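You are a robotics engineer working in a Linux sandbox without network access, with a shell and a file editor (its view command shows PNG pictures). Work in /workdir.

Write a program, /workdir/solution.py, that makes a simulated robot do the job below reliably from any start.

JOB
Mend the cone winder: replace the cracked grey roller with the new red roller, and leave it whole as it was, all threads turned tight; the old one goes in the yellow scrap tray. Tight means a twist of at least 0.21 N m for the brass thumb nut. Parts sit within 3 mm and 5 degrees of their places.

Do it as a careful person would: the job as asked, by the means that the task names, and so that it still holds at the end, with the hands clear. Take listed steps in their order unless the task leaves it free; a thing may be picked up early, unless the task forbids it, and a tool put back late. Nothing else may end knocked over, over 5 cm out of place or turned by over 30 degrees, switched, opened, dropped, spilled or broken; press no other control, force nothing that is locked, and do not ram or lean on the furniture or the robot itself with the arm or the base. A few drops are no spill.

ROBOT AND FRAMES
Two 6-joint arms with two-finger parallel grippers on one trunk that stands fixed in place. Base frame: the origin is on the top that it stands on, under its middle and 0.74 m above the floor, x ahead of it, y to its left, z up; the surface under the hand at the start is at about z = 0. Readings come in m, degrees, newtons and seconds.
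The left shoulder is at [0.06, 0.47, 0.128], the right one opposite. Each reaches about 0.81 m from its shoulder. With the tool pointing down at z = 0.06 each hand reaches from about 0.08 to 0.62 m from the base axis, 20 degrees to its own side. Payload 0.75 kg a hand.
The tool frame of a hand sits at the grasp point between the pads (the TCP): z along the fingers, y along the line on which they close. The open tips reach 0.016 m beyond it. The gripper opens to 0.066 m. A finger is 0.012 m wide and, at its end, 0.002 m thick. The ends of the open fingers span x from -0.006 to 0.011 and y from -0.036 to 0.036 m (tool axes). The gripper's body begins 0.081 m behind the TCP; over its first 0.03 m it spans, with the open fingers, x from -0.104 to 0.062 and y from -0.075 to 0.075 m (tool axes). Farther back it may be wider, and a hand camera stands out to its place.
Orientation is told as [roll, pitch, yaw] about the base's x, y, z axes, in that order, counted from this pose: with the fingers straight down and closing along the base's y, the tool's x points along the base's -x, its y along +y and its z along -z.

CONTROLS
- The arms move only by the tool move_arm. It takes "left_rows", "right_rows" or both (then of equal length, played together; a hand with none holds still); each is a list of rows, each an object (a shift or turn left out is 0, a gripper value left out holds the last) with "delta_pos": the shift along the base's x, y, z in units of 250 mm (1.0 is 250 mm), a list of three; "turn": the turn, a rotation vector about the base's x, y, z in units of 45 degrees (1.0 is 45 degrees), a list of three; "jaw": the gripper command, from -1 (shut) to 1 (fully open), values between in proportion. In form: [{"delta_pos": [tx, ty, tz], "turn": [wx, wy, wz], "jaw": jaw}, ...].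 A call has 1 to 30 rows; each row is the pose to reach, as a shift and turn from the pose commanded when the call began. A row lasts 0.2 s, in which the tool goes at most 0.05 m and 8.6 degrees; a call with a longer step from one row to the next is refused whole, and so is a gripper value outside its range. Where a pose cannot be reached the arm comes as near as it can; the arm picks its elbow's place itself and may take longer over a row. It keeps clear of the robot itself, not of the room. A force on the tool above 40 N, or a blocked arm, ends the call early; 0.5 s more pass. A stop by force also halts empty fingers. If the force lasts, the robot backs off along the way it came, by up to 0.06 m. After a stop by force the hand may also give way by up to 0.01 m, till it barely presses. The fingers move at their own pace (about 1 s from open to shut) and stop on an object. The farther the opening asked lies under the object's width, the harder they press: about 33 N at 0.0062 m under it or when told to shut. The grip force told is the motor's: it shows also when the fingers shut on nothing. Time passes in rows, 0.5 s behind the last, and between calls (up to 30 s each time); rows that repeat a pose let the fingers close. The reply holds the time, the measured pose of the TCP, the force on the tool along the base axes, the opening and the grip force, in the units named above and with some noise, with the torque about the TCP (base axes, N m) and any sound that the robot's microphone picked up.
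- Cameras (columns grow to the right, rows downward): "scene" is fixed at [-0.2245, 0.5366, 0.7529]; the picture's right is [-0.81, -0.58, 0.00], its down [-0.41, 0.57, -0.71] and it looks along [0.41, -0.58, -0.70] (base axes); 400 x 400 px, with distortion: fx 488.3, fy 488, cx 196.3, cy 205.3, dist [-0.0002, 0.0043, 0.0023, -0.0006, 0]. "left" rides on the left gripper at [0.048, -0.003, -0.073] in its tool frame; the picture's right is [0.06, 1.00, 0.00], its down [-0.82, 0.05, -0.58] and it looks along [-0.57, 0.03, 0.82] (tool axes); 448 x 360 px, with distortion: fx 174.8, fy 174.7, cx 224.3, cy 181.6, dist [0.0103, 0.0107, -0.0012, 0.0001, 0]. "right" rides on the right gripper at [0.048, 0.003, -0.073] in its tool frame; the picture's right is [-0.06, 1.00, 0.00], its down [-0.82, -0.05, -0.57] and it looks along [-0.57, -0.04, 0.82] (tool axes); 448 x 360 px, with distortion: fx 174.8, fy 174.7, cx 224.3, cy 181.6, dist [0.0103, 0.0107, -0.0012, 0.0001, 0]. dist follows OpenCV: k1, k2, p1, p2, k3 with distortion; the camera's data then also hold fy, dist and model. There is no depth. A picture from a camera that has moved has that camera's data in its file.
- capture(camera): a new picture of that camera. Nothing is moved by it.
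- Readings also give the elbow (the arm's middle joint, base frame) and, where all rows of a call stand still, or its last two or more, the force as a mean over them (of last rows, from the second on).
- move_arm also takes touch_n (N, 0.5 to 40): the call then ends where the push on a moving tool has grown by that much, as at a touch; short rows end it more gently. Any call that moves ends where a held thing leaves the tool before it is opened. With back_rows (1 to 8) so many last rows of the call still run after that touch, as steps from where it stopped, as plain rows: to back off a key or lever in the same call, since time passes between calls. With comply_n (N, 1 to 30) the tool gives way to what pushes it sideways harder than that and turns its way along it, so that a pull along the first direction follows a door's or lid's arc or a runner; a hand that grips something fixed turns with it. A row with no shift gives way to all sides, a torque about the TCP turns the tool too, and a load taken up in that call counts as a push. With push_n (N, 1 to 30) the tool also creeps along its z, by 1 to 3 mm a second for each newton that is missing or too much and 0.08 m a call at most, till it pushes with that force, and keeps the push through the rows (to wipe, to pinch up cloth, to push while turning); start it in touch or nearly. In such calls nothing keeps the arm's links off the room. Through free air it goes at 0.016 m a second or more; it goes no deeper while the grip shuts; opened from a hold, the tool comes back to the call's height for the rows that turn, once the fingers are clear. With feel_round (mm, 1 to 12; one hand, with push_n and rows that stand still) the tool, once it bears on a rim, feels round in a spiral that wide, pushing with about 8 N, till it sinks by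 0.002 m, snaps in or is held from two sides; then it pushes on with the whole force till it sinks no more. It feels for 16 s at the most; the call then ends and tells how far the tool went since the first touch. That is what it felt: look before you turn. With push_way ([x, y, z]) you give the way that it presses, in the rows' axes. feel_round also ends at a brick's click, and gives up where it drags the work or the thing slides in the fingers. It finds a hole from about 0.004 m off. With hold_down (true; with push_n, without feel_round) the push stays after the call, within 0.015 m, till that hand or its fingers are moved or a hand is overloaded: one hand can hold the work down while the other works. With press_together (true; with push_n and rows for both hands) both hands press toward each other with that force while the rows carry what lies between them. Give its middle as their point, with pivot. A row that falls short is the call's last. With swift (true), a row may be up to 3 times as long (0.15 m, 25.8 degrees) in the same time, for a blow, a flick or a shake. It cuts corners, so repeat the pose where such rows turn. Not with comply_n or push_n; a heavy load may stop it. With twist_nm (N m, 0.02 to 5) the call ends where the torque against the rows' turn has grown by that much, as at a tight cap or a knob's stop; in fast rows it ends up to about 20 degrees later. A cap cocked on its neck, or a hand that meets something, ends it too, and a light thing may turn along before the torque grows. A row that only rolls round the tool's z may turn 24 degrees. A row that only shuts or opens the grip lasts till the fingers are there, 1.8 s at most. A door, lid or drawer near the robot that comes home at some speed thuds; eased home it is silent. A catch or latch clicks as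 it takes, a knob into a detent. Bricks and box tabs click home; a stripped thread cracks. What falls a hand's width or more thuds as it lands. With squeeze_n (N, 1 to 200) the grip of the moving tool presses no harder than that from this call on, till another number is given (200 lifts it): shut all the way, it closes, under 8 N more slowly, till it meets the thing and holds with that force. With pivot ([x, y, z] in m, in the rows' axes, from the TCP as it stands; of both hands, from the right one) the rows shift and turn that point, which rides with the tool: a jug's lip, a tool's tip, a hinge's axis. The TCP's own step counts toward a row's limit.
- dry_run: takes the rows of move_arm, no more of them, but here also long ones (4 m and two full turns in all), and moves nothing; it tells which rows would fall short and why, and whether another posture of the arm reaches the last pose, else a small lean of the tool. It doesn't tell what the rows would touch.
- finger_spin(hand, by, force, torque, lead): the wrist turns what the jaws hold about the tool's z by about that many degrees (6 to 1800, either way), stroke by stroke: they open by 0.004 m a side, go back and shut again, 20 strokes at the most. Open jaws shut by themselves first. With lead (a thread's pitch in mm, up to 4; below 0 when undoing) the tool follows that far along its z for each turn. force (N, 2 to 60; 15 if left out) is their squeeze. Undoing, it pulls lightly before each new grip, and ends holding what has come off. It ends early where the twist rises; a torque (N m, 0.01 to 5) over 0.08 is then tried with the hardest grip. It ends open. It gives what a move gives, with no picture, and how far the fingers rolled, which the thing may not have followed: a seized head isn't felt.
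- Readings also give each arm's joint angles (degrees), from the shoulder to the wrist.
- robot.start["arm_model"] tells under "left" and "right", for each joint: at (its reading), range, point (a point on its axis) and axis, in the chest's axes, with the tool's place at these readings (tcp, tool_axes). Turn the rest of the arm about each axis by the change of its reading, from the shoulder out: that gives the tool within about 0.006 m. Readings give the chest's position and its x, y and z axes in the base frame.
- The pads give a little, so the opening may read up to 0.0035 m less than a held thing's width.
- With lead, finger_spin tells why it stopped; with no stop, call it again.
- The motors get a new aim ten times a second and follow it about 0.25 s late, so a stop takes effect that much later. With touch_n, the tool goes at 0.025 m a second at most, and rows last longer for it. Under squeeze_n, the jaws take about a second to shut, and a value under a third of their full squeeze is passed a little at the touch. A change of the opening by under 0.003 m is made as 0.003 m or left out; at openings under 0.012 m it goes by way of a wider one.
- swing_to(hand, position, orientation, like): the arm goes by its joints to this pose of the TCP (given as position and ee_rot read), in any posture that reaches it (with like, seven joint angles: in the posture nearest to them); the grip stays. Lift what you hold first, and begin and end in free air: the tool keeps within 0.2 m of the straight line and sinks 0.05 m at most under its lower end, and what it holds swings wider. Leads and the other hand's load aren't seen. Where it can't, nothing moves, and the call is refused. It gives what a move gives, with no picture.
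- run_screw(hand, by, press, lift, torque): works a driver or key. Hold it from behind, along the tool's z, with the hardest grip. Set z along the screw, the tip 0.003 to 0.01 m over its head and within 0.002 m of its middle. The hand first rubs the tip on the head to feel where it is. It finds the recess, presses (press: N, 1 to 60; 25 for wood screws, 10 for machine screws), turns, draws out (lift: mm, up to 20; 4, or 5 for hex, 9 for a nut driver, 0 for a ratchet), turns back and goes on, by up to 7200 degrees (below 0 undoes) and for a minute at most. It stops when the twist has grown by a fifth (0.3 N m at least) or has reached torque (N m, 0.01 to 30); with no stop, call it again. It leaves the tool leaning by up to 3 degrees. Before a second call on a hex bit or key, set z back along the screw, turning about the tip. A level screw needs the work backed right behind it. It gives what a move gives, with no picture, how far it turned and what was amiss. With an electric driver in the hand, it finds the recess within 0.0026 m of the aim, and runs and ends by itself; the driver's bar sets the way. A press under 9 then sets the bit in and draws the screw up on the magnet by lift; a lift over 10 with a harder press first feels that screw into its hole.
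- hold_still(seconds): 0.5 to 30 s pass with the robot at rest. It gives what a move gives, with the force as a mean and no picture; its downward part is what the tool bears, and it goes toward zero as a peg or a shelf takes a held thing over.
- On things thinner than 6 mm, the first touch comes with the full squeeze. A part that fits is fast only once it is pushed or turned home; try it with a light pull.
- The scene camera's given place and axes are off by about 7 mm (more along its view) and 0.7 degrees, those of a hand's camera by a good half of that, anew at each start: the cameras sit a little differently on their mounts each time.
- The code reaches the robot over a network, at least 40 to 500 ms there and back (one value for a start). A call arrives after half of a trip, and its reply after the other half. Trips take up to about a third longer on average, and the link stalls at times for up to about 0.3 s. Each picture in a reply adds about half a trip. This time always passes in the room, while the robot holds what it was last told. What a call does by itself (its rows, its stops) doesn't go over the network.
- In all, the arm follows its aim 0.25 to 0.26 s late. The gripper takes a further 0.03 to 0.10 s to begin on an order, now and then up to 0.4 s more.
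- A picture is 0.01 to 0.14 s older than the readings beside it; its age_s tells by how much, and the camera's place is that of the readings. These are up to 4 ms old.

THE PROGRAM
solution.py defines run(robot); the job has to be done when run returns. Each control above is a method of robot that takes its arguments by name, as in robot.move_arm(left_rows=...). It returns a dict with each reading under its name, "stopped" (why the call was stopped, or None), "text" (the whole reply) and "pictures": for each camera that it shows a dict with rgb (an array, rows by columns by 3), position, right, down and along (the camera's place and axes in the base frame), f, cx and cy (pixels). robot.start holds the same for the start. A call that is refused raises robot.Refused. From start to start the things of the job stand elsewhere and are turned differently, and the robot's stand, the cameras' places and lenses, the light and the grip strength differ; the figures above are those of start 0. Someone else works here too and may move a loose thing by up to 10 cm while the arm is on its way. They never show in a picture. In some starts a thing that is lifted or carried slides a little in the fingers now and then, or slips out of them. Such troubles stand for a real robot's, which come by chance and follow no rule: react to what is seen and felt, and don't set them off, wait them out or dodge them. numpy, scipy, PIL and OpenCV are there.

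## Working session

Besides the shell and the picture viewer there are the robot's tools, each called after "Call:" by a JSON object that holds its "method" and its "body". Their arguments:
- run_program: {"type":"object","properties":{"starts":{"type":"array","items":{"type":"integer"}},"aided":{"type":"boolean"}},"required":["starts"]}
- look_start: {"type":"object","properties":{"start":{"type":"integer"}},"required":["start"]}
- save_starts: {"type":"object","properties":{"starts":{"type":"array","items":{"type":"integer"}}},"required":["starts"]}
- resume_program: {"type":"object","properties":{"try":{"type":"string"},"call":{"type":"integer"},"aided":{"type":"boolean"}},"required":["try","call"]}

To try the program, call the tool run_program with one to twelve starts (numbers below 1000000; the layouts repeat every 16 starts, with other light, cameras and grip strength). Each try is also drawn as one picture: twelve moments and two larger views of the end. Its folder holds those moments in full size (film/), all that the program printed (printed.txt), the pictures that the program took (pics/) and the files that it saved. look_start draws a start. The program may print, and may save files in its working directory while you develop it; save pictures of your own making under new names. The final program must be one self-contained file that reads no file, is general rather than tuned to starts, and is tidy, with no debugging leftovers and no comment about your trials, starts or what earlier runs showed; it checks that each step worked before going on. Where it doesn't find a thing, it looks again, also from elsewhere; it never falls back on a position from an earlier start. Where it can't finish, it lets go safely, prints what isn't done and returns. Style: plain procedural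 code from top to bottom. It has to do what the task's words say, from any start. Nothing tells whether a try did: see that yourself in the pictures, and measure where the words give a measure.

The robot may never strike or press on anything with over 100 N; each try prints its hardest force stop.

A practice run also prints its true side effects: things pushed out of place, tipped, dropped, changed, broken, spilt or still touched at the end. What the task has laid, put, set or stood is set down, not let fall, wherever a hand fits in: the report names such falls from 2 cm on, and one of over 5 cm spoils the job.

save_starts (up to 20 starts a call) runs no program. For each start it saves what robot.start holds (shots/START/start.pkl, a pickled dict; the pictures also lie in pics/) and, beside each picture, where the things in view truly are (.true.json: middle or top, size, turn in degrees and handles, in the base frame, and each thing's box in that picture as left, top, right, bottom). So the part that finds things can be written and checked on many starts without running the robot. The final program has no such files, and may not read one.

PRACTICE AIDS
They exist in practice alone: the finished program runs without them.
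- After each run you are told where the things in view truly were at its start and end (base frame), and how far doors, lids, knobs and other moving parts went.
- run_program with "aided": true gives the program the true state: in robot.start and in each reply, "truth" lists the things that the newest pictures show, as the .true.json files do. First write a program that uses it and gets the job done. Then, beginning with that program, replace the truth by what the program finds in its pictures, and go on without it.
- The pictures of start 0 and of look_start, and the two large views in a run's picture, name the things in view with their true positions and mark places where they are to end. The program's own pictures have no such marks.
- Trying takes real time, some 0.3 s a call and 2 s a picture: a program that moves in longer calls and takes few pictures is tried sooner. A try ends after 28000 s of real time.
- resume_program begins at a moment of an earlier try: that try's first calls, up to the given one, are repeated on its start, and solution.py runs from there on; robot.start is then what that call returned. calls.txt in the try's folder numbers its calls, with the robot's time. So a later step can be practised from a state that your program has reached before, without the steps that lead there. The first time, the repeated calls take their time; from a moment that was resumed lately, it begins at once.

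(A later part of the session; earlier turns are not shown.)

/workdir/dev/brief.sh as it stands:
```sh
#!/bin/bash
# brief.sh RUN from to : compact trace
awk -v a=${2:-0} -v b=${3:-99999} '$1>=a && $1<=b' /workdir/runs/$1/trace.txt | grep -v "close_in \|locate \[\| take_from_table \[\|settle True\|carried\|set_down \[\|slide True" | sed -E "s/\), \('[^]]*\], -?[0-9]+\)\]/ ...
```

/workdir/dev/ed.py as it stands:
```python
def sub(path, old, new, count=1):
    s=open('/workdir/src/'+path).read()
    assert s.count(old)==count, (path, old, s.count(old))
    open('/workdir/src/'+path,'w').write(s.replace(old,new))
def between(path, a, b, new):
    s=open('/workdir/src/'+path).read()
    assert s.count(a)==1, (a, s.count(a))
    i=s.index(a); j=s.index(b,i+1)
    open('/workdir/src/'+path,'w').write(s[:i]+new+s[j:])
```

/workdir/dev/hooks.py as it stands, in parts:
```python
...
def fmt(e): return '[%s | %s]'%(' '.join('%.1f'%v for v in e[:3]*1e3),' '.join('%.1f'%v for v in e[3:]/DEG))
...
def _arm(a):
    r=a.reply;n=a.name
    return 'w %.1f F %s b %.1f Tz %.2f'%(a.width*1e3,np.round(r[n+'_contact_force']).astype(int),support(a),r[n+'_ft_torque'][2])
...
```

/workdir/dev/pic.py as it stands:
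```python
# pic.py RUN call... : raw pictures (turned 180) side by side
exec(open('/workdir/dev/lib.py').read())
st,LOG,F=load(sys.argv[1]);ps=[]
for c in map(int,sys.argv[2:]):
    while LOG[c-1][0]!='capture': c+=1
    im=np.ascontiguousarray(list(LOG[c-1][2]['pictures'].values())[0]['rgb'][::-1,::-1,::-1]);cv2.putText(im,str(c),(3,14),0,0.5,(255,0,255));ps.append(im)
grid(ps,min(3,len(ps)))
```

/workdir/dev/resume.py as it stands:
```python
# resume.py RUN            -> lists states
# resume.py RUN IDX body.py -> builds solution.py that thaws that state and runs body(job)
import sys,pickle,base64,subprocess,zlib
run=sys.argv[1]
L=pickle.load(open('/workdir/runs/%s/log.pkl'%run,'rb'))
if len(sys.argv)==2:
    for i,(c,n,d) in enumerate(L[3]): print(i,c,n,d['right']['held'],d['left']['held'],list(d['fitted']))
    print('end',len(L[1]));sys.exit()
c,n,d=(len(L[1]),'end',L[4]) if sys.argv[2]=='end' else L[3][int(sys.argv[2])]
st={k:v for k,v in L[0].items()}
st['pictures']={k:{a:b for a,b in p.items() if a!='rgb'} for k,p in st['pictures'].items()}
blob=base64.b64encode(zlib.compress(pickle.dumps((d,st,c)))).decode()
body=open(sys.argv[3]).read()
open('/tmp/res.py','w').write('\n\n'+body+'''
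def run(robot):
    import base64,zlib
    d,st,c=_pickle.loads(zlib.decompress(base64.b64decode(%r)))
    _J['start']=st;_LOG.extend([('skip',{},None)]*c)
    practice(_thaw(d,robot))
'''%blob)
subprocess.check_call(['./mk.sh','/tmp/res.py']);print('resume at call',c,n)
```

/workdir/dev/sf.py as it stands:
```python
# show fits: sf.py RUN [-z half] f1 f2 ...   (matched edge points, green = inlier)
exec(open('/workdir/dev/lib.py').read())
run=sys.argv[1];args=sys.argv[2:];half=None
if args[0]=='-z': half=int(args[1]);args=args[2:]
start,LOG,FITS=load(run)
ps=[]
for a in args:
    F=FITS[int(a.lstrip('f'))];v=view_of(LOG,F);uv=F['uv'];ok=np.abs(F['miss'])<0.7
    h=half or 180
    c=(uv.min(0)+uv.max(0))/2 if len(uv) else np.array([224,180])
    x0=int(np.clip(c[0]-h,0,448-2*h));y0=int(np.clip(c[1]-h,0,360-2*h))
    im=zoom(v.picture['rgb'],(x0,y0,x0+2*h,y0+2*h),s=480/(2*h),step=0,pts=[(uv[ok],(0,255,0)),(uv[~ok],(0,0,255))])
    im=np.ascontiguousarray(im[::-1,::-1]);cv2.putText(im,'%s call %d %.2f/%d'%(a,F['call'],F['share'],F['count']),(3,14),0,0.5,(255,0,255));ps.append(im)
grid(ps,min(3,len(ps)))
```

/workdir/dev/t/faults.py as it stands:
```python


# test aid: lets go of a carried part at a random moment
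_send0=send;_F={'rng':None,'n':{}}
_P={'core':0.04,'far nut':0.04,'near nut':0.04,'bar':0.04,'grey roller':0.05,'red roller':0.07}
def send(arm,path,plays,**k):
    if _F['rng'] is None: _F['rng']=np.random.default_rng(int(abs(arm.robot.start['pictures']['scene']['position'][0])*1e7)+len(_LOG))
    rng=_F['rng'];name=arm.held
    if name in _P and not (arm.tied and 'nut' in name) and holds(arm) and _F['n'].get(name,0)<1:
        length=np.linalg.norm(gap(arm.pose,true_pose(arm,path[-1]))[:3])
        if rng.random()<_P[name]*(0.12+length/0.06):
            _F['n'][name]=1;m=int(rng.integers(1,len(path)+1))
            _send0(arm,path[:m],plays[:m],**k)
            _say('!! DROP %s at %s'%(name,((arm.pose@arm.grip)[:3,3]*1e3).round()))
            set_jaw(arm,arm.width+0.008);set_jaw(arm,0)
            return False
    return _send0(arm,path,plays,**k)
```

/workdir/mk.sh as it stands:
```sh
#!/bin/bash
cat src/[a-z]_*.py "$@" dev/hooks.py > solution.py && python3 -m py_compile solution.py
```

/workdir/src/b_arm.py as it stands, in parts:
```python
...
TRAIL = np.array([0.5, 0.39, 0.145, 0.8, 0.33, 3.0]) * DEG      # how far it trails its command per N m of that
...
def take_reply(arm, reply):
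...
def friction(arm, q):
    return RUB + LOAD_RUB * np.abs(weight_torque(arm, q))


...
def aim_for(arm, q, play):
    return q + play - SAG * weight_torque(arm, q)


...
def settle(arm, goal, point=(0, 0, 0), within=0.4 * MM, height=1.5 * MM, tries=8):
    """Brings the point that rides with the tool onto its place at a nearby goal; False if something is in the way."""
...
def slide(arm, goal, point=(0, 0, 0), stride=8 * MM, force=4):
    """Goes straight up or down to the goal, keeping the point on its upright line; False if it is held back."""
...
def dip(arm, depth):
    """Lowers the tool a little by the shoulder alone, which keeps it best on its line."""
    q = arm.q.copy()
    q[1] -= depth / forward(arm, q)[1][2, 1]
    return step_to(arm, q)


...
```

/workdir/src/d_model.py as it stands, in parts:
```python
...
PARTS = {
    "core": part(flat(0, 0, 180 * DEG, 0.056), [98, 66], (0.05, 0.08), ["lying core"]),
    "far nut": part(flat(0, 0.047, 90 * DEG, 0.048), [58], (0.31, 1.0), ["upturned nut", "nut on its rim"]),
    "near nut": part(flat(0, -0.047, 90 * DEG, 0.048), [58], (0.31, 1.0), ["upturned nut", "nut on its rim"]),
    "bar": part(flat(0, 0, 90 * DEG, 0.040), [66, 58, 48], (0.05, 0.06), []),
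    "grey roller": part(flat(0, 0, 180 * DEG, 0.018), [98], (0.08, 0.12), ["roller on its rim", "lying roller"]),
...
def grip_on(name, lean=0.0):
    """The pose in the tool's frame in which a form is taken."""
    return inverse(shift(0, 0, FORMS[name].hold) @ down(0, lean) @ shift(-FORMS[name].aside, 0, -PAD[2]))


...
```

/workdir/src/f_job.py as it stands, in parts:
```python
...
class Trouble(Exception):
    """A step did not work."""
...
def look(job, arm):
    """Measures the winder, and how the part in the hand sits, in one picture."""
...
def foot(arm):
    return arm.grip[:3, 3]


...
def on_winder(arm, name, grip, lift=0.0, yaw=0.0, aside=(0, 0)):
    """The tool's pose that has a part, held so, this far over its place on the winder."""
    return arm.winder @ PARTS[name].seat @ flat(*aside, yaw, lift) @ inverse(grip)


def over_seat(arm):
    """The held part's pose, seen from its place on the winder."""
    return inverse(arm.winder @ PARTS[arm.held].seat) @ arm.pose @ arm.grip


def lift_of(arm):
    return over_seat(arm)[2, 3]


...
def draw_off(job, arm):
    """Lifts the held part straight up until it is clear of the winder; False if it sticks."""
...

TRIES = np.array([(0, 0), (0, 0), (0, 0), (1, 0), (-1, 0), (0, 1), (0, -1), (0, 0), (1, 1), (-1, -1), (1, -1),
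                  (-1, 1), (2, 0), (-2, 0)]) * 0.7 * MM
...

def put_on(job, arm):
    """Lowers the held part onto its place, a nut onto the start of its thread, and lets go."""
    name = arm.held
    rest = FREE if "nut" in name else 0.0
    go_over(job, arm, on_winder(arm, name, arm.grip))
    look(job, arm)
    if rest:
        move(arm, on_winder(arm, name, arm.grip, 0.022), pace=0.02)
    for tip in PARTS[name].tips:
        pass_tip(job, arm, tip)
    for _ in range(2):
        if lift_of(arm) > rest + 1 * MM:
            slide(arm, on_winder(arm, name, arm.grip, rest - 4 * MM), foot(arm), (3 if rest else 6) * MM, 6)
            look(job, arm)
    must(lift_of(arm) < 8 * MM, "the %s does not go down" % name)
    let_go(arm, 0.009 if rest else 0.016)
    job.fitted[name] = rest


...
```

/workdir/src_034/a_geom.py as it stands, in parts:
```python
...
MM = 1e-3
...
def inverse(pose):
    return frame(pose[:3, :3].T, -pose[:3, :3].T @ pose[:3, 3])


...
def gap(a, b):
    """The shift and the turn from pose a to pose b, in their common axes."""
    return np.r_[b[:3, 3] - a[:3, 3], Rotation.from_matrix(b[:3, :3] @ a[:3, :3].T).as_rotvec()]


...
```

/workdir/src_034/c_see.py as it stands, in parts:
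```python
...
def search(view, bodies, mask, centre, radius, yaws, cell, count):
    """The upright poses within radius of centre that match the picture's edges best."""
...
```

```bash
cd /workdir && dev/brief.sh 041_start6 298 345 200 | head -30
```

```text
 298 look f1 0.98/285 W [135.9 -110.7 0.2 | -0.2 0.2 -81.5]
 298 seat far nut f4 0.19/14 False
 298 park [far nut]
 300 loose upturned nut [ 174 -115 14] 0 f34 0.59/16; far nut [ 174 -113 2] 1 f9 0.54/15 
 300 no reach
 303 loose nut on its rim [ 185 -122 14] 91 f157 0.85/11; nut on its rim [ 0 -240 2] 87 f154 0.50/15 
 305 loose nut on its rim [ 176 -118 14] 9 f249 1.00/10; nut on its rim [ 176 -117 2] 10 f243 1.00/9 
 305 no reach
 307 loose none, best [f276 0.21/12 [ 17 -269 3], f284 0.21/11 [ 16 -247 2]]
 309 loose none, best [f365 0.48/15 [ 78 -252 14], f383 0.48/15 [ 78 -252 14]]
 311 loose nut on its rim [ 184 -120 14] 90 f457 0.75/9; nut on its rim [122 -4 33] 12 f462 0.63/12 
 313 loose none, best [f544 0.45/14 [110 9 2], f552 0.42/15 [144 -10 32]]
 316 loose nut on its rim [ 86 189 2] 100 f630 0.56/10; nut on its rim [170 -29 32] 10 f644 0.41/12 
 318 loose none, best [f673 0.33/28 [ 82 197 2], f672 0.33/24 [ 81 210 4]]
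 320 loose none, best [f750 0.42/14 [171 -51 2], f749 0.40/12 [171 -31 2]]
 322 loose nut on its rim [117 15 14] 7 f847 0.88/14; nut on its rim [123 -14 33] 8 f852 0.65/11 
 324 loose none, best [f893 0.68/15 [ 73 -338 2], f899 0.64/14 [ 73 -338 2]]
 326 loose none, best [f905 0.00/0 [ 330 -500 2], f906 0.00/0 [ 110 -720 2]]
 326 XX locate: the far nut is not to be seen within reach
 326 recover [far nut]
 326 park [far nut]
 328 loose none, best [f1005 0.93/13 [ 189 -118 32], f990 0.81/13 [ 186 -117 2]]
 331 loose nut on its rim [ 185 -123 14] 92 f1087 0.77/10; far nut [ 189 -115 14] 0 f1033 0.62/13 
 333 loose nut on its rim [ 184 -122 14] 91 f1175 0.80/12; nut on its rim [ 184 -122 14] 90 f1176 0.80/12 
 333 no reach
 335 loose none, best [f1223 0.42/13 [ -6 -242 2], f1229 0.30/7 [ -6 -240 3]]
 337 loose nut on its rim [ 186 -117 2] 90 f1291 0.82/9; nut on its rim [ 185 -120 14] 90 f1297 0.64/7 
 339 loose none, best [f1379 0.58/15 [182 -19 2], f1350 0.43/20 [111 0 15]]
 341 loose nut on its rim [117 17 14] 6 f1477 0.75/12; nut on its rim [122 -11 35] 10 f1482 0.65/11 
 343 loose none, best [f1572 0.42/17 [139 -1 31], f1576 0.42/15 [142 20 33]]
```

```bash
cd /workdir && ./mk.sh
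```

```text
(no output)
```

Call:
{"method": "run_program", "body": {"starts": [22,31,30]}}

```text
start 22: the program ran to its end; ended at 2412 s after 1265 calls; force stops 0; side effects: none; picture: runs/042_start22/film.png
truly, at the start (base frame, m): blue winder base middle [0.145, -0.085, 0.052], turned -82.0 degrees; crank wheel middle [0.139, -0.04, 0.043], turned -82.0 degrees; new red roller middle [0.038, -0.288, 0.03], turned -92.0 degrees; bridge bar middle [0.149, -0.112, 0.044], turned -82.0 degrees; cream winding core middle [0.149, -0.112, 0.099], turned -82.0 degrees; brass thumb nut middle [0.102, -0.118, 0.055], turned -82.0 degrees; brass thumb nut middle [0.195, -0.106, 0.055], turned -82.0 degrees; cracked grey roller middle [0.149, -0.112, 0.042], turned -82.0 degrees; scrap top [0.039, 0.25, 0.004], turned -85.0 degrees; blue towel middle [0.24, 0.516, 0.026], its own corners [[0.184, 0.43, 0.009], [0.217, 0.485, 0.001], [0.275, 0.6, 0.001], [0.18, 0.48, 0.014]], 16% lying open; cone winder leaflet middle [0.373, -0.115, 0.133], turned -87.0 degrees
truly, at the end (base frame, m): blue winder base middle [0.144, -0.087, 0.052], turned -82.0 degrees; crank wheel middle [0.138, -0.042, 0.043], turned -83.0 degrees; new red roller middle [0.148, -0.114, 0.042], turned -84.0 degrees; bridge bar middle [0.148, -0.113, 0.044], turned -82.0 degrees; cream winding core middle [0.148, -0.115, 0.099], turned -82.0 degrees; brass thumb nut middle [0.101, -0.12, 0.055], turned 140.0 degrees; brass thumb nut middle [0.194, -0.108, 0.055], turned 141.0 degrees; cracked grey roller middle [0.04, 0.249, 0.028], turned -7.0 degrees; scrap top [0.039, 0.248, 0.004], turned -85.0 degrees; blue towel middle [0.24, 0.516, 0.026], its own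 corners [[0.184, 0.43, 0.009], [0.217, 0.485, 0.001], [0.275, 0.6, 0.001], [0.18, 0.48, 0.014]], 16% lying open; spares board middle [0.039, -0.288, 0.003], turned -92.0 degrees; yellow scrap tray middle [0.039, 0.248, 0.013], turned -85.0 degrees; cone winder leaflet middle [0.373, -0.115, 0.133], turned -87.0 degrees
 772    XX pass_tip: the bar does not go on
Trouble: the bar does not go on.
The far nut is tight: the wrist read 0.43 N m.
The near nut is tight: the wrist read 0.52 N m.
The winder is mended.
cpu 41.6 calls 1265 pics 163

start 31: the program ran to its end; ended at 2143 s after 1085 calls; force stops 0; side effects: none; picture: runs/042_start31/film.png
truly, at the start (base frame, m): blue winder base middle [0.185, -0.104, 0.052], turned -96.0 degrees; crank wheel middle [0.19, -0.059, 0.043], turned -96.0 degrees; new red roller middle [0.219, -0.371, 0.03], turned -101.0 degrees; bridge bar middle [0.182, -0.131, 0.044], turned -96.0 degrees; cream winding core middle [0.182, -0.131, 0.099], turned -96.0 degrees; brass thumb nut middle [0.135, -0.126, 0.055], turned -96.0 degrees; brass thumb nut middle [0.228, -0.136, 0.055], turned -96.0 degrees; cracked grey roller middle [0.182, -0.131, 0.042], turned -96.0 degrees; scrap top [0.218, 0.229, 0.004], turned -74.0 degrees; blue towel middle [0.29, 0.466, 0.026], its own corners [[0.234, 0.38, 0.009], [0.267, 0.435, 0.001], [0.325, 0.55, 0.001], [0.23, 0.43, 0.014]], 16% lying open; spares board middle [0.219, -0.371, 0.003], turned -101.0 degrees; cone winder leaflet middle [0.417, -0.104, 0.133], turned -92.0 degrees; yellow scrap tray middle [0.218, 0.229, 0.013], turned -74.0 degrees
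truly, at the end (base frame, m): blue winder base middle [0.184, -0.104, 0.052], turned -97.0 degrees; crank wheel middle [0.19, -0.059, 0.043], turned -97.0 degrees; new red roller middle [0.181, -0.132, 0.042], turned -109.0 degrees; bridge bar middle [0.181, -0.132, 0.044], turned -97.0 degrees; cream winding core middle [0.182, -0.132, 0.099], turned -95.0 degrees; brass thumb nut middle [0.135, -0.126, 0.055], turned 125.0 degrees; brass thumb nut middle [0.228, -0.137, 0.055], turned 122.0 degrees; cracked grey roller middle [0.214, 0.227, 0.028], turned 8.0 degrees; scrap top [0.218, 0.229, 0.004], turned -74.0 degrees; spares board middle [0.219, -0.371, 0.003], turned -101.0 degrees; blue towel middle [0.29, 0.466, 0.026], its own corners [[0.234, 0.38, 0.009], [0.267, 0.435, 0.001], [0.325, 0.55, 0.001], [0.23, 0.43, 0.014]], 16% lying open; yellow scrap tray middle [0.218, 0.229, 0.013], turned -74.0 degrees; cone winder leaflet middle [0.417, -0.104, 0.133], turned -92.0 degrees
The far nut is tight: the wrist read 0.48 N m.
The near nut is tight: the wrist read 0.46 N m.
The winder is mended.
cpu 37.4 calls 1085 pics 127

start 30: the program ran to its end; ended at 2009 s after 1076 calls; force stops 0; side effects: none; picture: runs/042_start30/film.png
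truly, at the start (base frame, m): blue winder base middle [0.181, -0.075, 0.052], turned -99.0 degrees; crank wheel middle [0.189, -0.03, 0.043], turned -99.0 degrees; new red roller middle [0.181, -0.326, 0.03], turned -70.0 degrees; bridge bar middle [0.177, -0.102, 0.044], turned -99.0 degrees; cream winding core middle [0.177, -0.102, 0.099], turned -99.0 degrees; brass thumb nut middle [0.131, -0.094, 0.055], turned -99.0 degrees; brass thumb nut middle [0.224, -0.109, 0.055], turned -99.0 degrees; cracked grey roller middle [0.177, -0.102, 0.042], turned -99.0 degrees; blue towel middle [0.29, 0.516, 0.026], its own corners [[0.234, 0.43, 0.009], [0.267, 0.485, 0.001], [0.325, 0.6, 0.001], [0.23, 0.48, 0.014]], 16% lying open; spares board middle [0.181, -0.326, 0.003], turned -70.0 degrees; cone winder leaflet middle [0.422, 0.007, 0.133], turned -80.0 degrees; yellow scrap tray middle [0.106, 0.243, 0.013], turned -111.0 degrees
truly, at the end (base frame, m): blue winder base middle [0.181, -0.075, 0.052], turned -100.0 degrees; crank wheel middle [0.189, -0.03, 0.043], turned -100.0 degrees; new red roller middle [0.177, -0.102, 0.042], turned -77.0 degrees; bridge bar middle [0.177, -0.102, 0.044], turned -100.0 degrees; cream winding core middle [0.176, -0.102, 0.099], turned -99.0 degrees; brass thumb nut middle [0.13, -0.094, 0.055], turned 112.0 degrees; brass thumb nut middle [0.223, -0.11, 0.055], turned 122.0 degrees; cracked grey roller middle [0.104, 0.244, 0.028], turned -9.0 degrees; scrap top [0.107, 0.242, 0.004], turned -111.0 degrees; spares board middle [0.181, -0.326, 0.003], turned -70.0 degrees; blue towel middle [0.29, 0.516, 0.026], its own corners [[0.234, 0.43, 0.009], [0.267, 0.485, 0.001], [0.325, 0.6, 0.001], [0.23, 0.48, 0.014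]], 16% lying open; yellow scrap tray middle [0.107, 0.242, 0.013], turned -111.0 degrees; cone winder leaflet middle [0.422, 0.007, 0.133], turned -80.0 degrees
 490   XX take_off: the grey roller sticks
Trouble: the grey roller sticks.
The far nut is tight: the wrist read 0.43 N m.
The near nut is tight: the wrist read 0.40 N m.
The winder is mended.
cpu 38.1 calls 1076 pics 129
```

```bash
cd /workdir && awk '$1>=660 && $1<=700' runs/042_start22/trace.txt | sed -E 's/W \[[^]]*\]//; s/ +/ /g' | cut -c1-200 | head -30; echo ...; awk '$1>=760 && $1<=812' runs/042_start22/trace.txt | sed -E 's/W \[[^]]*\]//; s/ +/ /g' | cut -c1-200 | head -34;  echo; awk '$1>=478 && $1<=505' runs/042_start30/trace.txt | sed -E 's/W \[[^]]*\]//; s/ +/ /g' | cut -c1-200
```

```text
 667 settle True [0.2 -0.5 -0.0 | -0.0 -0.1 -0.1]
 668 dip 10.0 -> [-0.8 1.5 25.4 | -0.2 0.3 0.1] w 25.2 F [-2 -5 11] b 7.7 Tz 0.02
 669 look f324 0.99/323 held 0.72/180 grip [0.5 -0.3 0.1 | -0.3 -1.6 -0.2] seat [-0.5 1.1 25.3 | -0.2 0.2 0.1]
 670 dip -4.7 -> [-0.4 2.0 28.9 | 0.4 0.0 0.1] w 25.2 F [ 3 8 -6] b -1.8 Tz 0.06
 671 look f326 0.98/327 held 0.70/176 grip [0.5 -0.3 0.1 | -0.3 -1.6 -0.2] seat [-0.8 2.6 28.8 | 0.3 0.0 0.1]
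 679 settle True [0.5 -1.1 0.1 | -0.3 -0.1 -0.0]
 680 dip 9.9 -> [-0.5 2.3 25.0 | 0.1 0.3 -0.0] w 25.2 F [-2 -9 7] b 6.1 Tz 0.01
 681 look f328 0.99/320 held 0.70/176 grip [0.5 -0.3 0.1 | -0.3 -1.6 -0.2] seat [-0.1 1.9 25.1 | 0.1 0.3 -0.1]
 682 dip -4.9 -> [0.2 2.8 29.8 | 0.8 0.0 -0.1] w 25.2 F [ 3 9 -5] b -1.7 Tz 0.02
 683 look f330 0.98/326 held 0.71/177 grip [0.5 -0.3 0.1 | -0.2 -1.6 -0.2] seat [-0.1 3.1 29.7 | 0.7 0.0 -0.1]
 686 settle True [0.0 0.2 -1.4 | 0.3 -0.1 -0.1]
 687 dip 11.4 -> [-0.1 -0.3 25.1 | -0.6 0.6 0.0] w 25.2 F [-2 -4 10] b 7.1 Tz -0.02
 688 look f332 1.00/323 held 0.73/182 grip [0.5 -0.3 0.1 | -0.2 -1.7 -0.2] seat [0.2 -0.3 25.2 | -0.6 0.5 -0.1]
 689 dip -4.8 -> [0.8 0.5 30.7 | 0.2 0.2 -0.0] w 25.2 F [ 4 14 -3] b -2.3 Tz 0.00
 690 look f334 0.99/313 held 0.65/164 grip [0.6 -0.4 0.7 | -0.2 -2.5 -0.3] seat [0.5 0.4 31.3 | 0.3 -0.6 -0.1]
 698 settle True [0.5 -0.3 -0.8 | -0.9 0.1 0.2]
 699 dip 10.8 -> [-0.5 1.2 25.8 | 0.5 0.1 -0.2] w 25.2 F [ -2 -13 7] b 8.0 Tz 0.01
 700 look f336 1.00/322 held 0.74/185 grip [0.5 -0.3 0.2 | -0.2 -1.8 -0.2] seat [0.1 1.0 25.2 | 0.5 0.7 -0.1]
...
 760 look f356 0.99/315 held 0.71/181 grip [0.5 -0.4 0.3 | -0.1 -2.1 -0.2] seat [1.5 0.5 25.1 | -0.6 0.2 -0.2]
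 761 dip -4.9 -> [1.7 1.4 28.9 | -0.1 0.0 -0.2] w 25.2 F [ 2 6 -8] b -2.5 Tz 0.02
 762 look f358 0.99/313 held 0.71/181 grip [0.5 -0.4 0.2 | -0.1 -2.0 -0.3] seat [1.3 1.6 28.7 | -0.2 0.2 -0.1]
 770 settle True [0.4 -0.8 -1.5 | 0.6 -0.4 -0.0]
 771 dip 11.5 -> [-2.4 0.9 25.3 | -1.2 0.8 -0.0] w 25.2 F [ 0 -5 12] b 7.5 Tz -0.05
 772 look f360 1.00/325 held 0.69/175 grip [0.5 -0.3 0.2 | -0.1 -2.1 -0.2] seat [-1.8 0.7 25.1 | -1.1 0.7 0.1]
 772 XX pass_tip: the bar does not go on
 772 recover ['bar']
 772 draw_off 
 778 slide True [-0.3 -0.7 0.1 | -0.1 -0.0 0.0] w 25.2 F [ 0 -1 -11] b -1.9 Tz 0.10
 779 look f362 1.00/251 held 0.66/166 grip [0.5 -0.1 -0.1 | -0.1 -2.2 0.0] seat [-0.4 1.5 66.3 | 0.1 0.0 0.4]
 780 carried at 108
 781 look f364 1.00/262 held 0.69/175 grip [0.4 -0.0 0.0 | -0.2 -2.0 0.2] seat [0.9 1.2 69.4 | -0.2 -1.6 0.5]
 781 refit ['bar']
 781 put_on 
 782 carried at 110
 783 look f366 1.00/256 held 0.66/167 grip [0.4 -0.0 -0.0 | -0.2 -2.1 0.2] seat [0.5 -0.0 69.9 | 0.1 -0.5 -0.4]
 783 pass_tip 
 789 slide True [0.4 0.3 0.4 | 0.1 -0.1 -0.3] w 25.2 F [0 3 6] b 0.0 Tz 0.00
 790 look f368 0.99/317 held 0.73/185 grip [0.5 -0.3 0.2 | -0.1 -2.1 -0.1] seat [-0.4 -0.8 29.3 | -0.0 -0.1 -0.1]
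 798 settle True [-0.0 -0.5 -0.2 | -0.4 0.0 0.0]
 799 dip 10.2 -> [-1.2 -1.0 18.5 | -1.3 0.8 -0.0] w 25.2 F [-3 -6 2] b 0.0 Tz 0.01
 800 look f370 0.99/320 held 0.71/180 grip [0.5 -0.3 0.9 | -0.1 -3.7 -0.2] seat [-0.8 -1.2 19.2 | -1.3 -0.9 -0.1]
 800 pass_tip 
 801 dip -2.8 -> [-0.4 -1.7 19.7 | -1.5 -0.9 -0.2] w 25.2 F [ -3 -2 -10] b -0.4 Tz 0.02
 802 look f372 1.00/322 held 0.69/177 grip [0.5 -0.3 0.9 | -0.1 -3.7 -0.2] seat [-0.7 -1.5 19.7 | -1.4 -0.8 -0.2]
 806 settle True [-0.1 0.1 -0.1 | 0.7 -0.3 -0.0]
 807 dip 10.1 -> [-0.9 -1.1 11.2 | -1.9 1.2 -0.2] w 25.2 F [-3 -8 1] b 0.0 Tz -0.03
 808 look f374 0.99/303 held 0.73/185 grip [0.5 -0.3 0.1 | -0.1 -2.6 -0.1] seat [-0.6 -1.3 10.4 | -1.9 2.3 -0.2]
 808 pass_tip 
 810 slide True [-0.3 -0.3 0.6 | 0.2 -0.2 0.2] w 25.2 F [ 5 14 -4] b -2.5 Tz 0.02
 811 look f376 0.99/315 held 0.73/185 grip [0.5 -0.3 0.9 | -0.1 -3.6 -0.2] seat [0.1 0.2 12.0 | -0.1 -0.8 -0.2]
 811 settle True [-0.1 -0.2 -1.0 | -0.0 0.8 0.2]
 812 dip 11.0 -> [-0.6 -1.1 3.8 | -1.3 -0.2 -0.1] w 25.2 F [ -1 -10 8] b 7.4 Tz -0.03

 479 slide True [0.6 -1.4 1.3 | -1.0 -0.3 -0.1] w 31.0 F [-1 2 2] b 0.0 Tz 0.03
 487 settle True [0.1 -0.5 -0.4 | -0.6 -0.1 0.2]
 489 look f175 1.00/228 held 0.53/62 grip [-13.6 -0.1 2.1 | 0.0 21.5 0.2] seat [-1.2 -0.5 0.2 | -0.3 -0.2 -159.2]
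 489 draw_off 
 490 slide False [-0.1 0.9 84.9 | 0.1 -0.0 -0.0] w 14.4 F [ 1 -6 -16] b -7.5 Tz -0.03
 490 XX take_off: the grey roller sticks
 490 recover ['grey roller']
 490 draw_off 
 500 slide True [-0.6 2.4 0.8 | 0.5 0.2 -0.0] w 14.3 F [-1 3 -3] b 0.0 Tz -0.03
 501 look f177 1.00/273 held 0.96/113 grip [-16.3 -0.2 2.7 | 0.0 21.6 0.2] seat [0.6 -1.0 87.8 | -0.3 -0.1 -158.8]
 502 carried at 111
 503 look f179 1.00/269 held 0.96/114 grip [-16.4 -0.2 2.6 | 0.0 21.6 0.2] seat [0.3 1.3 92.4 | -0.9 -0.0 -158.9]
 503 scrap ['grey roller']
 504 carried at 170
```

```bash
cd /workdir && grep -l "feel_round" runs/*/calls.txt runs/*/*.py dev/*.py src_021/* 2>/dev/null | head; ls runs/042_start22; python3 - <<'E'
import glob,re
for r in sorted(glob.glob('/workdir/runs/0[234]*_start*')):
    try: L=open(r+'/trace.txt').read().split('\n')
    except: continue
    if len(L)<300 or int(r.split('/')[-1][:3])<21: continue
    out=[];cur=None
    for l in L:
        m=re.search(r"(refit|screw_on) \['(.*)'\]",l)
        if m: out.append(m.group(2)[:4])
        if 'pass_tip' in l and 'XX' not in l: out.append(0)
        if re.search(r'dip \d',l) and out and isinstance(out[-1],int): out[-1]+=1
    print(r.split('/')[-1],' '.join(map(str,out)))
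E
```

```text
calls.txt
film
film.png
log.pkl
pics
printed.txt
solution.py
trace.txt
021_start1 red  0 bar 0 0 far  0 near 0 core 0
021_start2 red  0 bar 0 0 far  0 near 0 core 0 core 0
021_start3 red  0 bar 0 0 far  far  0 near 0 core 0
021_start4 red  0 red  0 red  0 bar 0 0 bar 0 0 far  far  far  0 near 0 near near near
021_start5 red  0 bar 0 0 far  0 near 0 core 0
022_start0 red  1 bar bar bar bar bar bar
022_start4 red  1 bar 3 1 far  1 near 3 core 1 1
022_start7 red  1 bar 2 3 far  1 near 2 core 1 1
024_start0 red  1 bar 1 1 bar 1 1 far  1 near 1 core 1 1
024_start10 red  1 bar 2 1 far  1 near 1 core 1 1
024_start11 red  1 bar 1 1 far  1 near 1 core 1 1
024_start9 red  1 bar 1 1 far  1 near 1 core 1 1
035_start12 red  1 bar 1 1 1 far  1 near 1 core 1 2
035_start16 red  1 bar 1 1 1 far  1 near 1 core 1 2
037_start1 red  red  1 bar 1 1 1 far  9 near 2 core core 1 1
042_start22 red  1 bar 14 bar 1 1 1 far  1 near 3 core 1 1
042_start30 red  1 bar 1 1 1 far  1 near 1 core 1 1
042_start31 red  1 bar 1 1 1 far  1 near 1 core 1 1
```

```bash
cd /workdir && python3 dev/resume.py 042_start22 | grep -n "pass_tip\|put_on" ; cat > /tmp/b.py <<'E'
def feel(arm,r=3,n=6):
    take_reply(arm, arm.robot.move_arm(**{arm.name+"_rows":[{"jaw":arm.jaw}]*3},push_n=n,feel_round=r))
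    arm.play=np.clip(TRAIL*arm.effort,-2*TRAIL*friction(arm,arm.q),2*TRAIL*friction(arm,arm.q));arm.aim=aim_for(arm,arm.q,arm.play)
def practice(job):
    arm=job.right;name='bar';entry=0.026
    for aside in [(1.5,0),(0,2),(-2,-1),(0,-2.5),(2,2)]:
        aside=np.array(aside)*MM
        slide(arm,on_winder(arm,name,arm.grip,entry+4*MM),foot(arm));look(job,arm)
        settle(arm,on_winder(arm,name,arm.grip,entry+3*MM,0,aside),foot(arm),0.3*MM)
        arm.tied=True
        dip(arm,lift_of(arm)-entry+3*MM);look(job,arm)
        a=fmt(gap(np.eye(4),over_seat(arm)));t=arm.reply['clock']
        feel(arm);txt=[l for l in arm.reply['text'].split('\n') if not l.startswith(('clock','left_','right_','chest'))]
        look(job,arm);print(a,'->',fmt(gap(np.eye(4),over_seat(arm))),round(arm.reply['clock']-t),_arm(arm),fmt(gap(np.eye(4),inverse(grip_on(name))@arm.grip)),(arm.winder[:2,3]*1e3).round(1))
E
python3 dev/resume.py 042_start22 | grep " pass_tip bar" | head -1
```

```text
31:30 543 put_on red roller None []
32:31 546 pass_tip red roller None []
37:36 600 put_on bar None ['red roller']
38:37 604 pass_tip bar None ['red roller']
42:41 781 put_on bar None ['red roller']
43:42 783 pass_tip bar None ['red roller']
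44:43 800 pass_tip bar None ['red roller']
45:44 808 pass_tip bar None ['red roller']
50:49 842 put_on far nut None ['red roller', 'bar']
51:50 847 pass_tip far nut None ['red roller', 'bar']
58:57 1032 put_on near nut None ['red roller', 'bar', 'far nut']
59:58 1037 pass_tip near nut None ['red roller', 'bar', 'far nut']
66:65 1233 put_on core None ['red roller', 'bar', 'far nut', 'near nut']
67:66 1237 pass_tip core None ['red roller', 'bar', 'far nut', 'near nut']
68:67 1249 pass_tip core None ['red roller', 'bar', 'far nut', 'near nut']
37 604 pass_tip bar None ['red roller']
```

```bash
cd /workdir && python3 dev/resume.py 042_start22 37 /tmp/b.py
```

```text
resume at call 604 pass_tip
```

Call:
{"method": "resume_program", "body": {"try": "042_start22", "call": 604}}

```text
start 22: the program ran to its end; ended at 1375 s after 79 calls; force stops 0; side effects: cw bridge is still touched; picture: runs/043_start22/film.png
truly, at the start (base frame, m): blue winder base middle [0.145, -0.085, 0.052], turned -82.0 degrees; crank wheel middle [0.139, -0.04, 0.043], turned -82.0 degrees; new red roller middle [0.038, -0.288, 0.03], turned -92.0 degrees; bridge bar middle [0.149, -0.112, 0.044], turned -82.0 degrees; cream winding core middle [0.149, -0.112, 0.099], turned -82.0 degrees; brass thumb nut middle [0.102, -0.118, 0.055], turned -82.0 degrees; brass thumb nut middle [0.195, -0.106, 0.055], turned -82.0 degrees; cracked grey roller middle [0.149, -0.112, 0.042], turned -82.0 degrees; scrap top [0.039, 0.25, 0.004], turned -85.0 degrees; blue towel middle [0.24, 0.516, 0.026], its own corners [[0.184, 0.43, 0.009], [0.217, 0.485, 0.001], [0.275, 0.6, 0.001], [0.18, 0.48, 0.014]], 16% lying open; cone winder leaflet middle [0.373, -0.115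, 0.133], turned -87.0 degrees
truly, at the end (base frame, m): blue winder base middle [0.144, -0.086, 0.052], turned -82.0 degrees; crank wheel middle [0.138, -0.041, 0.043], turned -82.0 degrees; new red roller middle [0.149, -0.112, 0.042], turned -72.0 degrees; bridge bar middle [0.144, -0.109, 0.07], turned -84.0 degrees; cream winding core middle [0.402, -0.567, 0.043], turned -92.0 degrees; brass thumb nut middle [0.361, -0.491, 0.008], turned -114.0 degrees; brass thumb nut middle [0.307, -0.49, 0.008], turned -114.0 degrees; cracked grey roller middle [0.04, 0.249, 0.028], turned -7.0 degrees; scrap top [0.039, 0.248, 0.004], turned -85.0 degrees; cone winder leaflet middle [0.373, -0.115, 0.133], turned -87.0 degrees; spares board middle [0.039, -0.288, 0.003], turned -92.0 degrees; blue towel middle [0.24, 0.516, 0.026], its own corners [[0.184, 0.43, 0.009], [0.217, 0.485, 0.001], [0.275, 0.6, 0.001], [0.18, 0.48, 0.014]], 16% lying open; yellow scrap tray middle [0.039, 0.248, 0.013], turned -85.0 degrees
 618 !! move_arm t=1228.5 stopped=stopped in row 3 (right hand): it sank and bears again, or is held from two sides; the commanded pose is now the mea
[0.9 -0.6 22.6 | -0.8 0.2 0.2] -> [1.0 0.1 7.6 | -0.8 -1.4 -0.2] 6 w 25.2 F [ 1 -1  2] b 0.0 Tz 0.02 [0.4 -0.3 0.6 | -0.0 -1.5 -0.3] [ 136.2 -109.6]
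 634 !! move_arm t=1265.4 stopped=stopped in row 3 (right hand): it sank and bears again, or is held from two sides; the commanded pose is now the mea
[0.5 2.5 25.8 | -0.2 0.7 0.0] -> [-1.5 -1.4 7.9 | 1.0 -1.7 -0.3] 14 w 25.2 F [0 1 1] b 0.0 Tz -0.03 [0.1 -0.3 1.4 | -0.2 -2.3 -0.4] [ 136.5 -109.6]
 651 !! move_arm t=1306.7 stopped=None the right tool went since the first touch: [-0.0002, 0.0008, -0.0053]
[-2.2 -1.4 25.7 | -1.0 0.8 -0.0] -> [-1.9 0.3 20.2 | -1.2 0.2 -0.3] 18 w 25.2 F [ -2 -20  12] b 16.5 Tz 0.03 [0.3 -0.3 0.6 | -0.3 -1.3 -0.4] [ 136.5 -109.8]
 667 !! move_arm t=1346.5 stopped=None the right tool went since the first touch: [-0.0006, -0.0006, -0.0005]
[-2.3 0.9 21.0 | -0.3 1.4 -0.2] -> [-2.1 0.4 19.9 | -0.1 -0.2 -1.4] 18 w 25.2 F [ 9 -9 18] b 13.8 Tz 0.08 [0.3 -0.3 0.6 | -0.3 -1.3 -0.4] [ 136.5 -109.4]
 682 !! move_arm t=1375.0 stopped=stopped in row 3 (right hand): it sank and bears again, or is held from two sides; the commanded pose is now the mea
[-3.5 4.9 26.5 | -0.6 1.1 -2.1] -> [-3.8 4.7 22.6 | -0.9 1.4 -2.5] 7 w 25.2 F [ 0 -4  0] b 0.0 Tz -0.01 [0.3 -0.3 0.6 | -0.3 -1.3 -0.4] [ 136.7 -109.9]
cpu 1.7 calls 683 pics 15
```

```bash
cd /workdir && awk '$1>=604 && $1<=772' runs/042_start22/trace.txt | grep -A1 "dip [0-9]" | grep -v "^--" | sed -E 's/W \[[^]]*\]//; s/ +/ /g; s/look f[0-9]+ [0-9./]+ held [0-9./]+ grip \[[^]]*\]//' | paste - - | cut -c1-170; python3 dev/pic.py 042_start22 688 >/dev/null; python3 dev/sf.py 042_start22 -z 60 f331 f335 f369
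```

```text
 620 dip 10.6 -> [-1.9 -1.1 26.2 | -0.9 0.3 0.2] w 25.2 F [ -3 -13 8] b 10.0 Tz -0.02	 621  seat [-1.8 -1.2 25.3 | -1.0 0.8 0.3]
 632 dip 10.4 -> [-1.4 0.8 25.0 | -0.8 0.7 -0.2] w 25.2 F [ 0 0 15] b 8.6 Tz -0.02	 633  seat [-1.4 0.3 25.2 | -0.8 -0.1 -0.3]
 644 dip 10.6 -> [-0.6 0.5 25.1 | -0.5 0.3 0.1] w 25.2 F [-1 -8 11] b 8.1 Tz -0.03	 645  seat [-0.5 0.4 25.1 | -0.5 0.2 0.0]
 656 dip 10.0 -> [0.6 1.3 24.8 | -0.2 0.1 0.1] w 25.2 F [-2 -7 11] b 8.4 Tz -0.02	 657  seat [0.9 1.0 24.7 | -0.1 -0.0 -0.0]
 668 dip 10.0 -> [-0.8 1.5 25.4 | -0.2 0.3 0.1] w 25.2 F [-2 -5 11] b 7.7 Tz 0.02	 669  seat [-0.5 1.1 25.3 | -0.2 0.2 0.1]
 680 dip 9.9 -> [-0.5 2.3 25.0 | 0.1 0.3 -0.0] w 25.2 F [-2 -9 7] b 6.1 Tz 0.01	 681  seat [-0.1 1.9 25.1 | 0.1 0.3 -0.1]
 687 dip 11.4 -> [-0.1 -0.3 25.1 | -0.6 0.6 0.0] w 25.2 F [-2 -4 10] b 7.1 Tz -0.02	 688  seat [0.2 -0.3 25.2 | -0.6 0.5 -0.1]
 699 dip 10.8 -> [-0.5 1.2 25.8 | 0.5 0.1 -0.2] w 25.2 F [ -2 -13 7] b 8.0 Tz 0.01	 700  seat [0.1 1.0 25.2 | 0.5 0.7 -0.1]
 711 dip 11.2 -> [-0.2 1.4 25.3 | -0.1 0.2 -0.0] w 25.2 F [-1 -9 10] b 7.8 Tz -0.03	 712  seat [0.2 1.1 25.1 | -0.1 0.2 -0.0]
 723 dip 11.3 -> [-1.1 0.7 25.2 | -0.4 0.3 0.2] w 25.2 F [ 0 -1 12] b 6.7 Tz -0.03	 724  seat [-0.7 0.3 25.2 | -0.3 -0.0 0.1]
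 735 dip 9.7 -> [0.6 0.9 24.8 | 0.0 0.3 -0.1] w 25.2 F [-2 -9 6] b 6.3 Tz 0.03	 736  seat [0.9 0.8 24.9 | 0.0 0.2 -0.2]
 747 dip 11.2 -> [-1.2 1.6 25.4 | -0.4 0.2 -0.2] w 25.2 F [ -2 -10 10] b 9.2 Tz -0.02	 748  seat [-0.9 1.5 25.3 | -0.4 0.1 -0.2]
 759 dip 11.4 -> [1.2 0.6 25.0 | -0.7 0.4 -0.0] w 25.2 F [ 0 -4 12] b 7.3 Tz 0.04	 760  seat [1.5 0.5 25.1 | -0.6 0.2 -0.2]
 771 dip 11.5 -> [-2.4 0.9 25.3 | -1.2 0.8 -0.0] w 25.2 F [ 0 -5 12] b 7.5 Tz -0.05	 772  seat [-1.8 0.7 25.1 | -1.1 0.7 0.1]
```

View /workdir/pics/m.png

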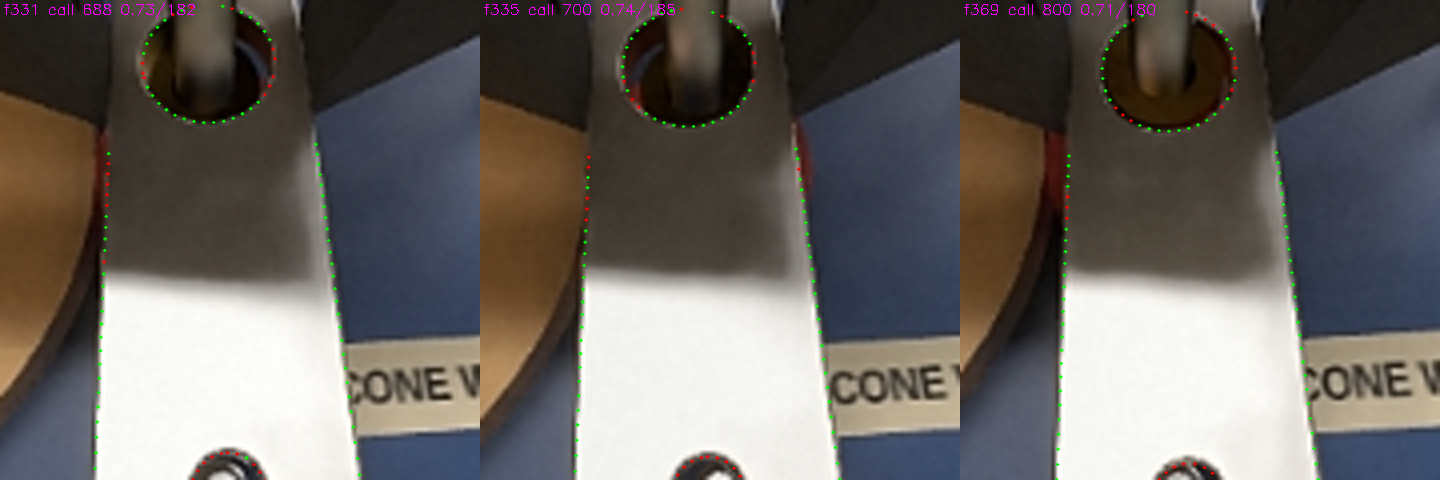

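```bash
cd /workdir && python3 - <<'E'
exec(open('dev/ed.py').read())
between('f_job.py','TRIES = np.array','def put_on(','''TRIES = np.array([(0, 0), (0, 0), (0, 0), (0, -1), (1, 0), (0, 1), (-1, 0), (0, 0), (1, 1), (-1, -1), (1, -1),
                  (-1, 1), (2, 0), (0, 2), (-2, 0), (0, -2)]) * 0.7 * MM


def pass_tip(job, arm, tip):
    """Lowers the held part over a tip; where it is blocked, it allows for how it landed and tries round about."""
    name, drift = arm.held, np.zeros(2)
    entry = tip - PARTS[name].seat[2, 3]
    if lift_of(arm) < entry - 2.5 * MM:
        return
    for aside in TRIES:
        if lift_of(arm) < entry + 2 * MM:
            dip(arm, lift_of(arm) - entry - 4 * MM)
        else:
            slide(arm, on_winder(arm, name, arm.grip, entry + 4 * MM), foot(arm))
        look(job, arm)
        settle(arm, on_winder(arm, name, arm.grip, entry + 3 * MM, 0, aside - drift), foot(arm), 0.3 * MM)
        arm.tied = True
        dip(arm, lift_of(arm) - entry + 7 * MM)
        look(job, arm)
        if lift_of(arm) < entry - 2.8 * MM:
            return
        drift = np.clip(drift + 0.4 * (over_seat(arm)[:2, 3] - aside), -1.5 * MM, 1.5 * MM)
    raise Trouble("the %s does not go on" % name)


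''')
E
cat > /tmp/b.py <<'E'
def practice(job):
    arm=job.right
    for k in range(6):
        n=len(_LOG)
        try: pass_tip(job,arm,0.066);print('in',len(_LOG)-n,fmt(gap(np.eye(4),over_seat(arm))))
        except Trouble as t: print(t)
        draw_off(job,arm);look(job,arm)
E
python3 dev/resume.py 042_start22 37 /tmp/b.py; awk '$1>=838 && $1<=1100' runs/037_start1/trace.txt | grep -A1 "dip [0-9]" | grep -v "^--" | sed -E 's/W \[[^]]*\]//; s/ +/ /g; s/look f[0-9]+ [0-9./]+ held [0-9./]+ grip \[[^]]*\]//' | paste - - | cut -c1-170
```

```text
resume at call 604 pass_tip
 840 dip 10.3 -> [-0.2 -1.4 8.9 | -0.9 -0.0 -0.1] w 27.0 F [-2 -9 12] b 10.2 Tz 0.04	 841  seat [-0.3 -1.6 8.8 | -0.9 -0.0 -0.1]
 852 dip 11.4 -> [0.3 -1.6 8.9 | -0.9 -0.0 0.3] w 27.0 F [ -5 -15 10] b 11.5 Tz 0.02	 853  seat [0.5 -1.8 9.2 | -0.9 -0.0 0.2]
 864 dip 9.1 -> [0.7 -0.9 9.0 | -0.7 -0.1 0.1] w 27.0 F [-1 -3 10] b 7.0 Tz -0.01	 865  seat [1.3 -0.9 9.0 | -0.8 -0.1 0.1]
 876 dip 9.6 -> [1.3 -1.4 9.3 | -1.1 0.0 0.0] w 27.0 F [-2 -6 12] b 9.2 Tz -0.02	 877  seat [1.9 -1.6 9.2 | -1.2 0.0 -0.0]
 888 dip 10.0 -> [-0.7 -0.6 9.4 | -0.9 -0.0 0.1] w 27.0 F [ -4 -12 9] b 9.6 Tz -0.01	 889  seat [-0.5 -0.8 9.2 | -0.9 -0.1 0.1]
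 900 dip 11.3 -> [0.4 -1.0 8.9 | -1.2 0.0 -0.0] w 27.0 F [ -4 -13 8] b 9.4 Tz -0.03	 901  seat [0.8 -1.1 8.9 | -1.3 0.1 -0.0]
 911 dip 9.0 -> [0.3 -1.6 9.1 | -0.7 -0.3 -0.0] w 27.0 F [ -3 -14 6] b 7.8 Tz 0.01	 912  seat [0.3 -1.7 9.1 | -0.7 -0.3 -0.1]
 923 dip 10.9 -> [-0.0 -1.4 8.6 | -1.3 0.1 -0.0] w 27.0 F [ -5 -13 9] b 10.5 Tz -0.01	 924  seat [0.2 -1.3 8.9 | -1.4 0.1 -0.1]
 928 dip 10.5 -> [0.5 0.6 5.2 | -1.0 0.1 -0.2] w 27.0 F [ -3 -10 2] b 2.2 Tz -0.04	 929  seat [1.1 1.1 5.0 | -1.1 -0.3 -0.2]
```

Call:
{"method": "resume_program", "body": {"try": "042_start22", "call": 604}}

```text
start 22: the program ran to its end; ended at 1466 s after 156 calls; force stops 0; side effects: cw bridge is still touched; picture: runs/044_start22/film.png
truly, at the start (base frame, m): blue winder base middle [0.145, -0.085, 0.052], turned -82.0 degrees; crank wheel middle [0.139, -0.04, 0.043], turned -82.0 degrees; new red roller middle [0.038, -0.288, 0.03], turned -92.0 degrees; bridge bar middle [0.149, -0.112, 0.044], turned -82.0 degrees; cream winding core middle [0.149, -0.112, 0.099], turned -82.0 degrees; brass thumb nut middle [0.102, -0.118, 0.055], turned -82.0 degrees; brass thumb nut middle [0.195, -0.106, 0.055], turned -82.0 degrees; cracked grey roller middle [0.149, -0.112, 0.042], turned -82.0 degrees; scrap top [0.039, 0.25, 0.004], turned -85.0 degrees; blue towel middle [0.24, 0.516, 0.026], its own corners [[0.184, 0.43, 0.009], [0.217, 0.485, 0.001], [0.275, 0.6, 0.001], [0.18, 0.48, 0.014]], 16% lying open; cone winder leaflet middle [0.373, -0.115, 0.133], turned -87.0 degrees
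truly, at the end (base frame, m): blue winder base middle [0.144, -0.086, 0.052], turned -82.0 degrees; crank wheel middle [0.138, -0.041, 0.043], turned -82.0 degrees; new red roller middle [0.148, -0.113, 0.042], turned -85.0 degrees; bridge bar middle [0.148, -0.112, 0.11], turned -81.0 degrees; cream winding core middle [0.402, -0.567, 0.043], turned -92.0 degrees; brass thumb nut middle [0.361, -0.491, 0.008], turned -114.0 degrees; brass thumb nut middle [0.307, -0.49, 0.008], turned -114.0 degrees; cracked grey roller middle [0.04, 0.249, 0.028], turned -7.0 degrees; scrap top [0.039, 0.248, 0.004], turned -85.0 degrees; cone winder leaflet middle [0.373, -0.115, 0.133], turned -87.0 degrees; spares board middle [0.039, -0.288, 0.003], turned -92.0 degrees; blue towel middle [0.24, 0.516, 0.026], its own corners [[0.184, 0.43, 0.009], [0.217, 0.485, 0.001], [0.275, 0.6, 0.001], [0.18, 0.48, 0.014]], 16% lying open; yellow scrap tray middle [0.039, 0.248, 0.013], turned -85.0 degrees
in 10 [-0.4 -0.8 19.3 | -0.4 -0.1 -0.1]
in 9 [0.0 -0.9 19.3 | -0.7 -0.0 0.1]
in 16 [-0.3 -1.5 19.5 | -1.4 0.4 -0.1]
in 12 [-0.8 -0.8 19.8 | -0.3 0.2 -0.3]
in 16 [-0.4 -1.6 19.1 | -0.5 0.4 -0.0]
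in 36 [-0.1 -1.5 19.5 | -0.9 -0.0 0.4]
cpu 3.2 calls 760 pics 28
```

```bash
cd /workdir && ./mk.sh dev/t/faults.py
```

```text
(no output)
```

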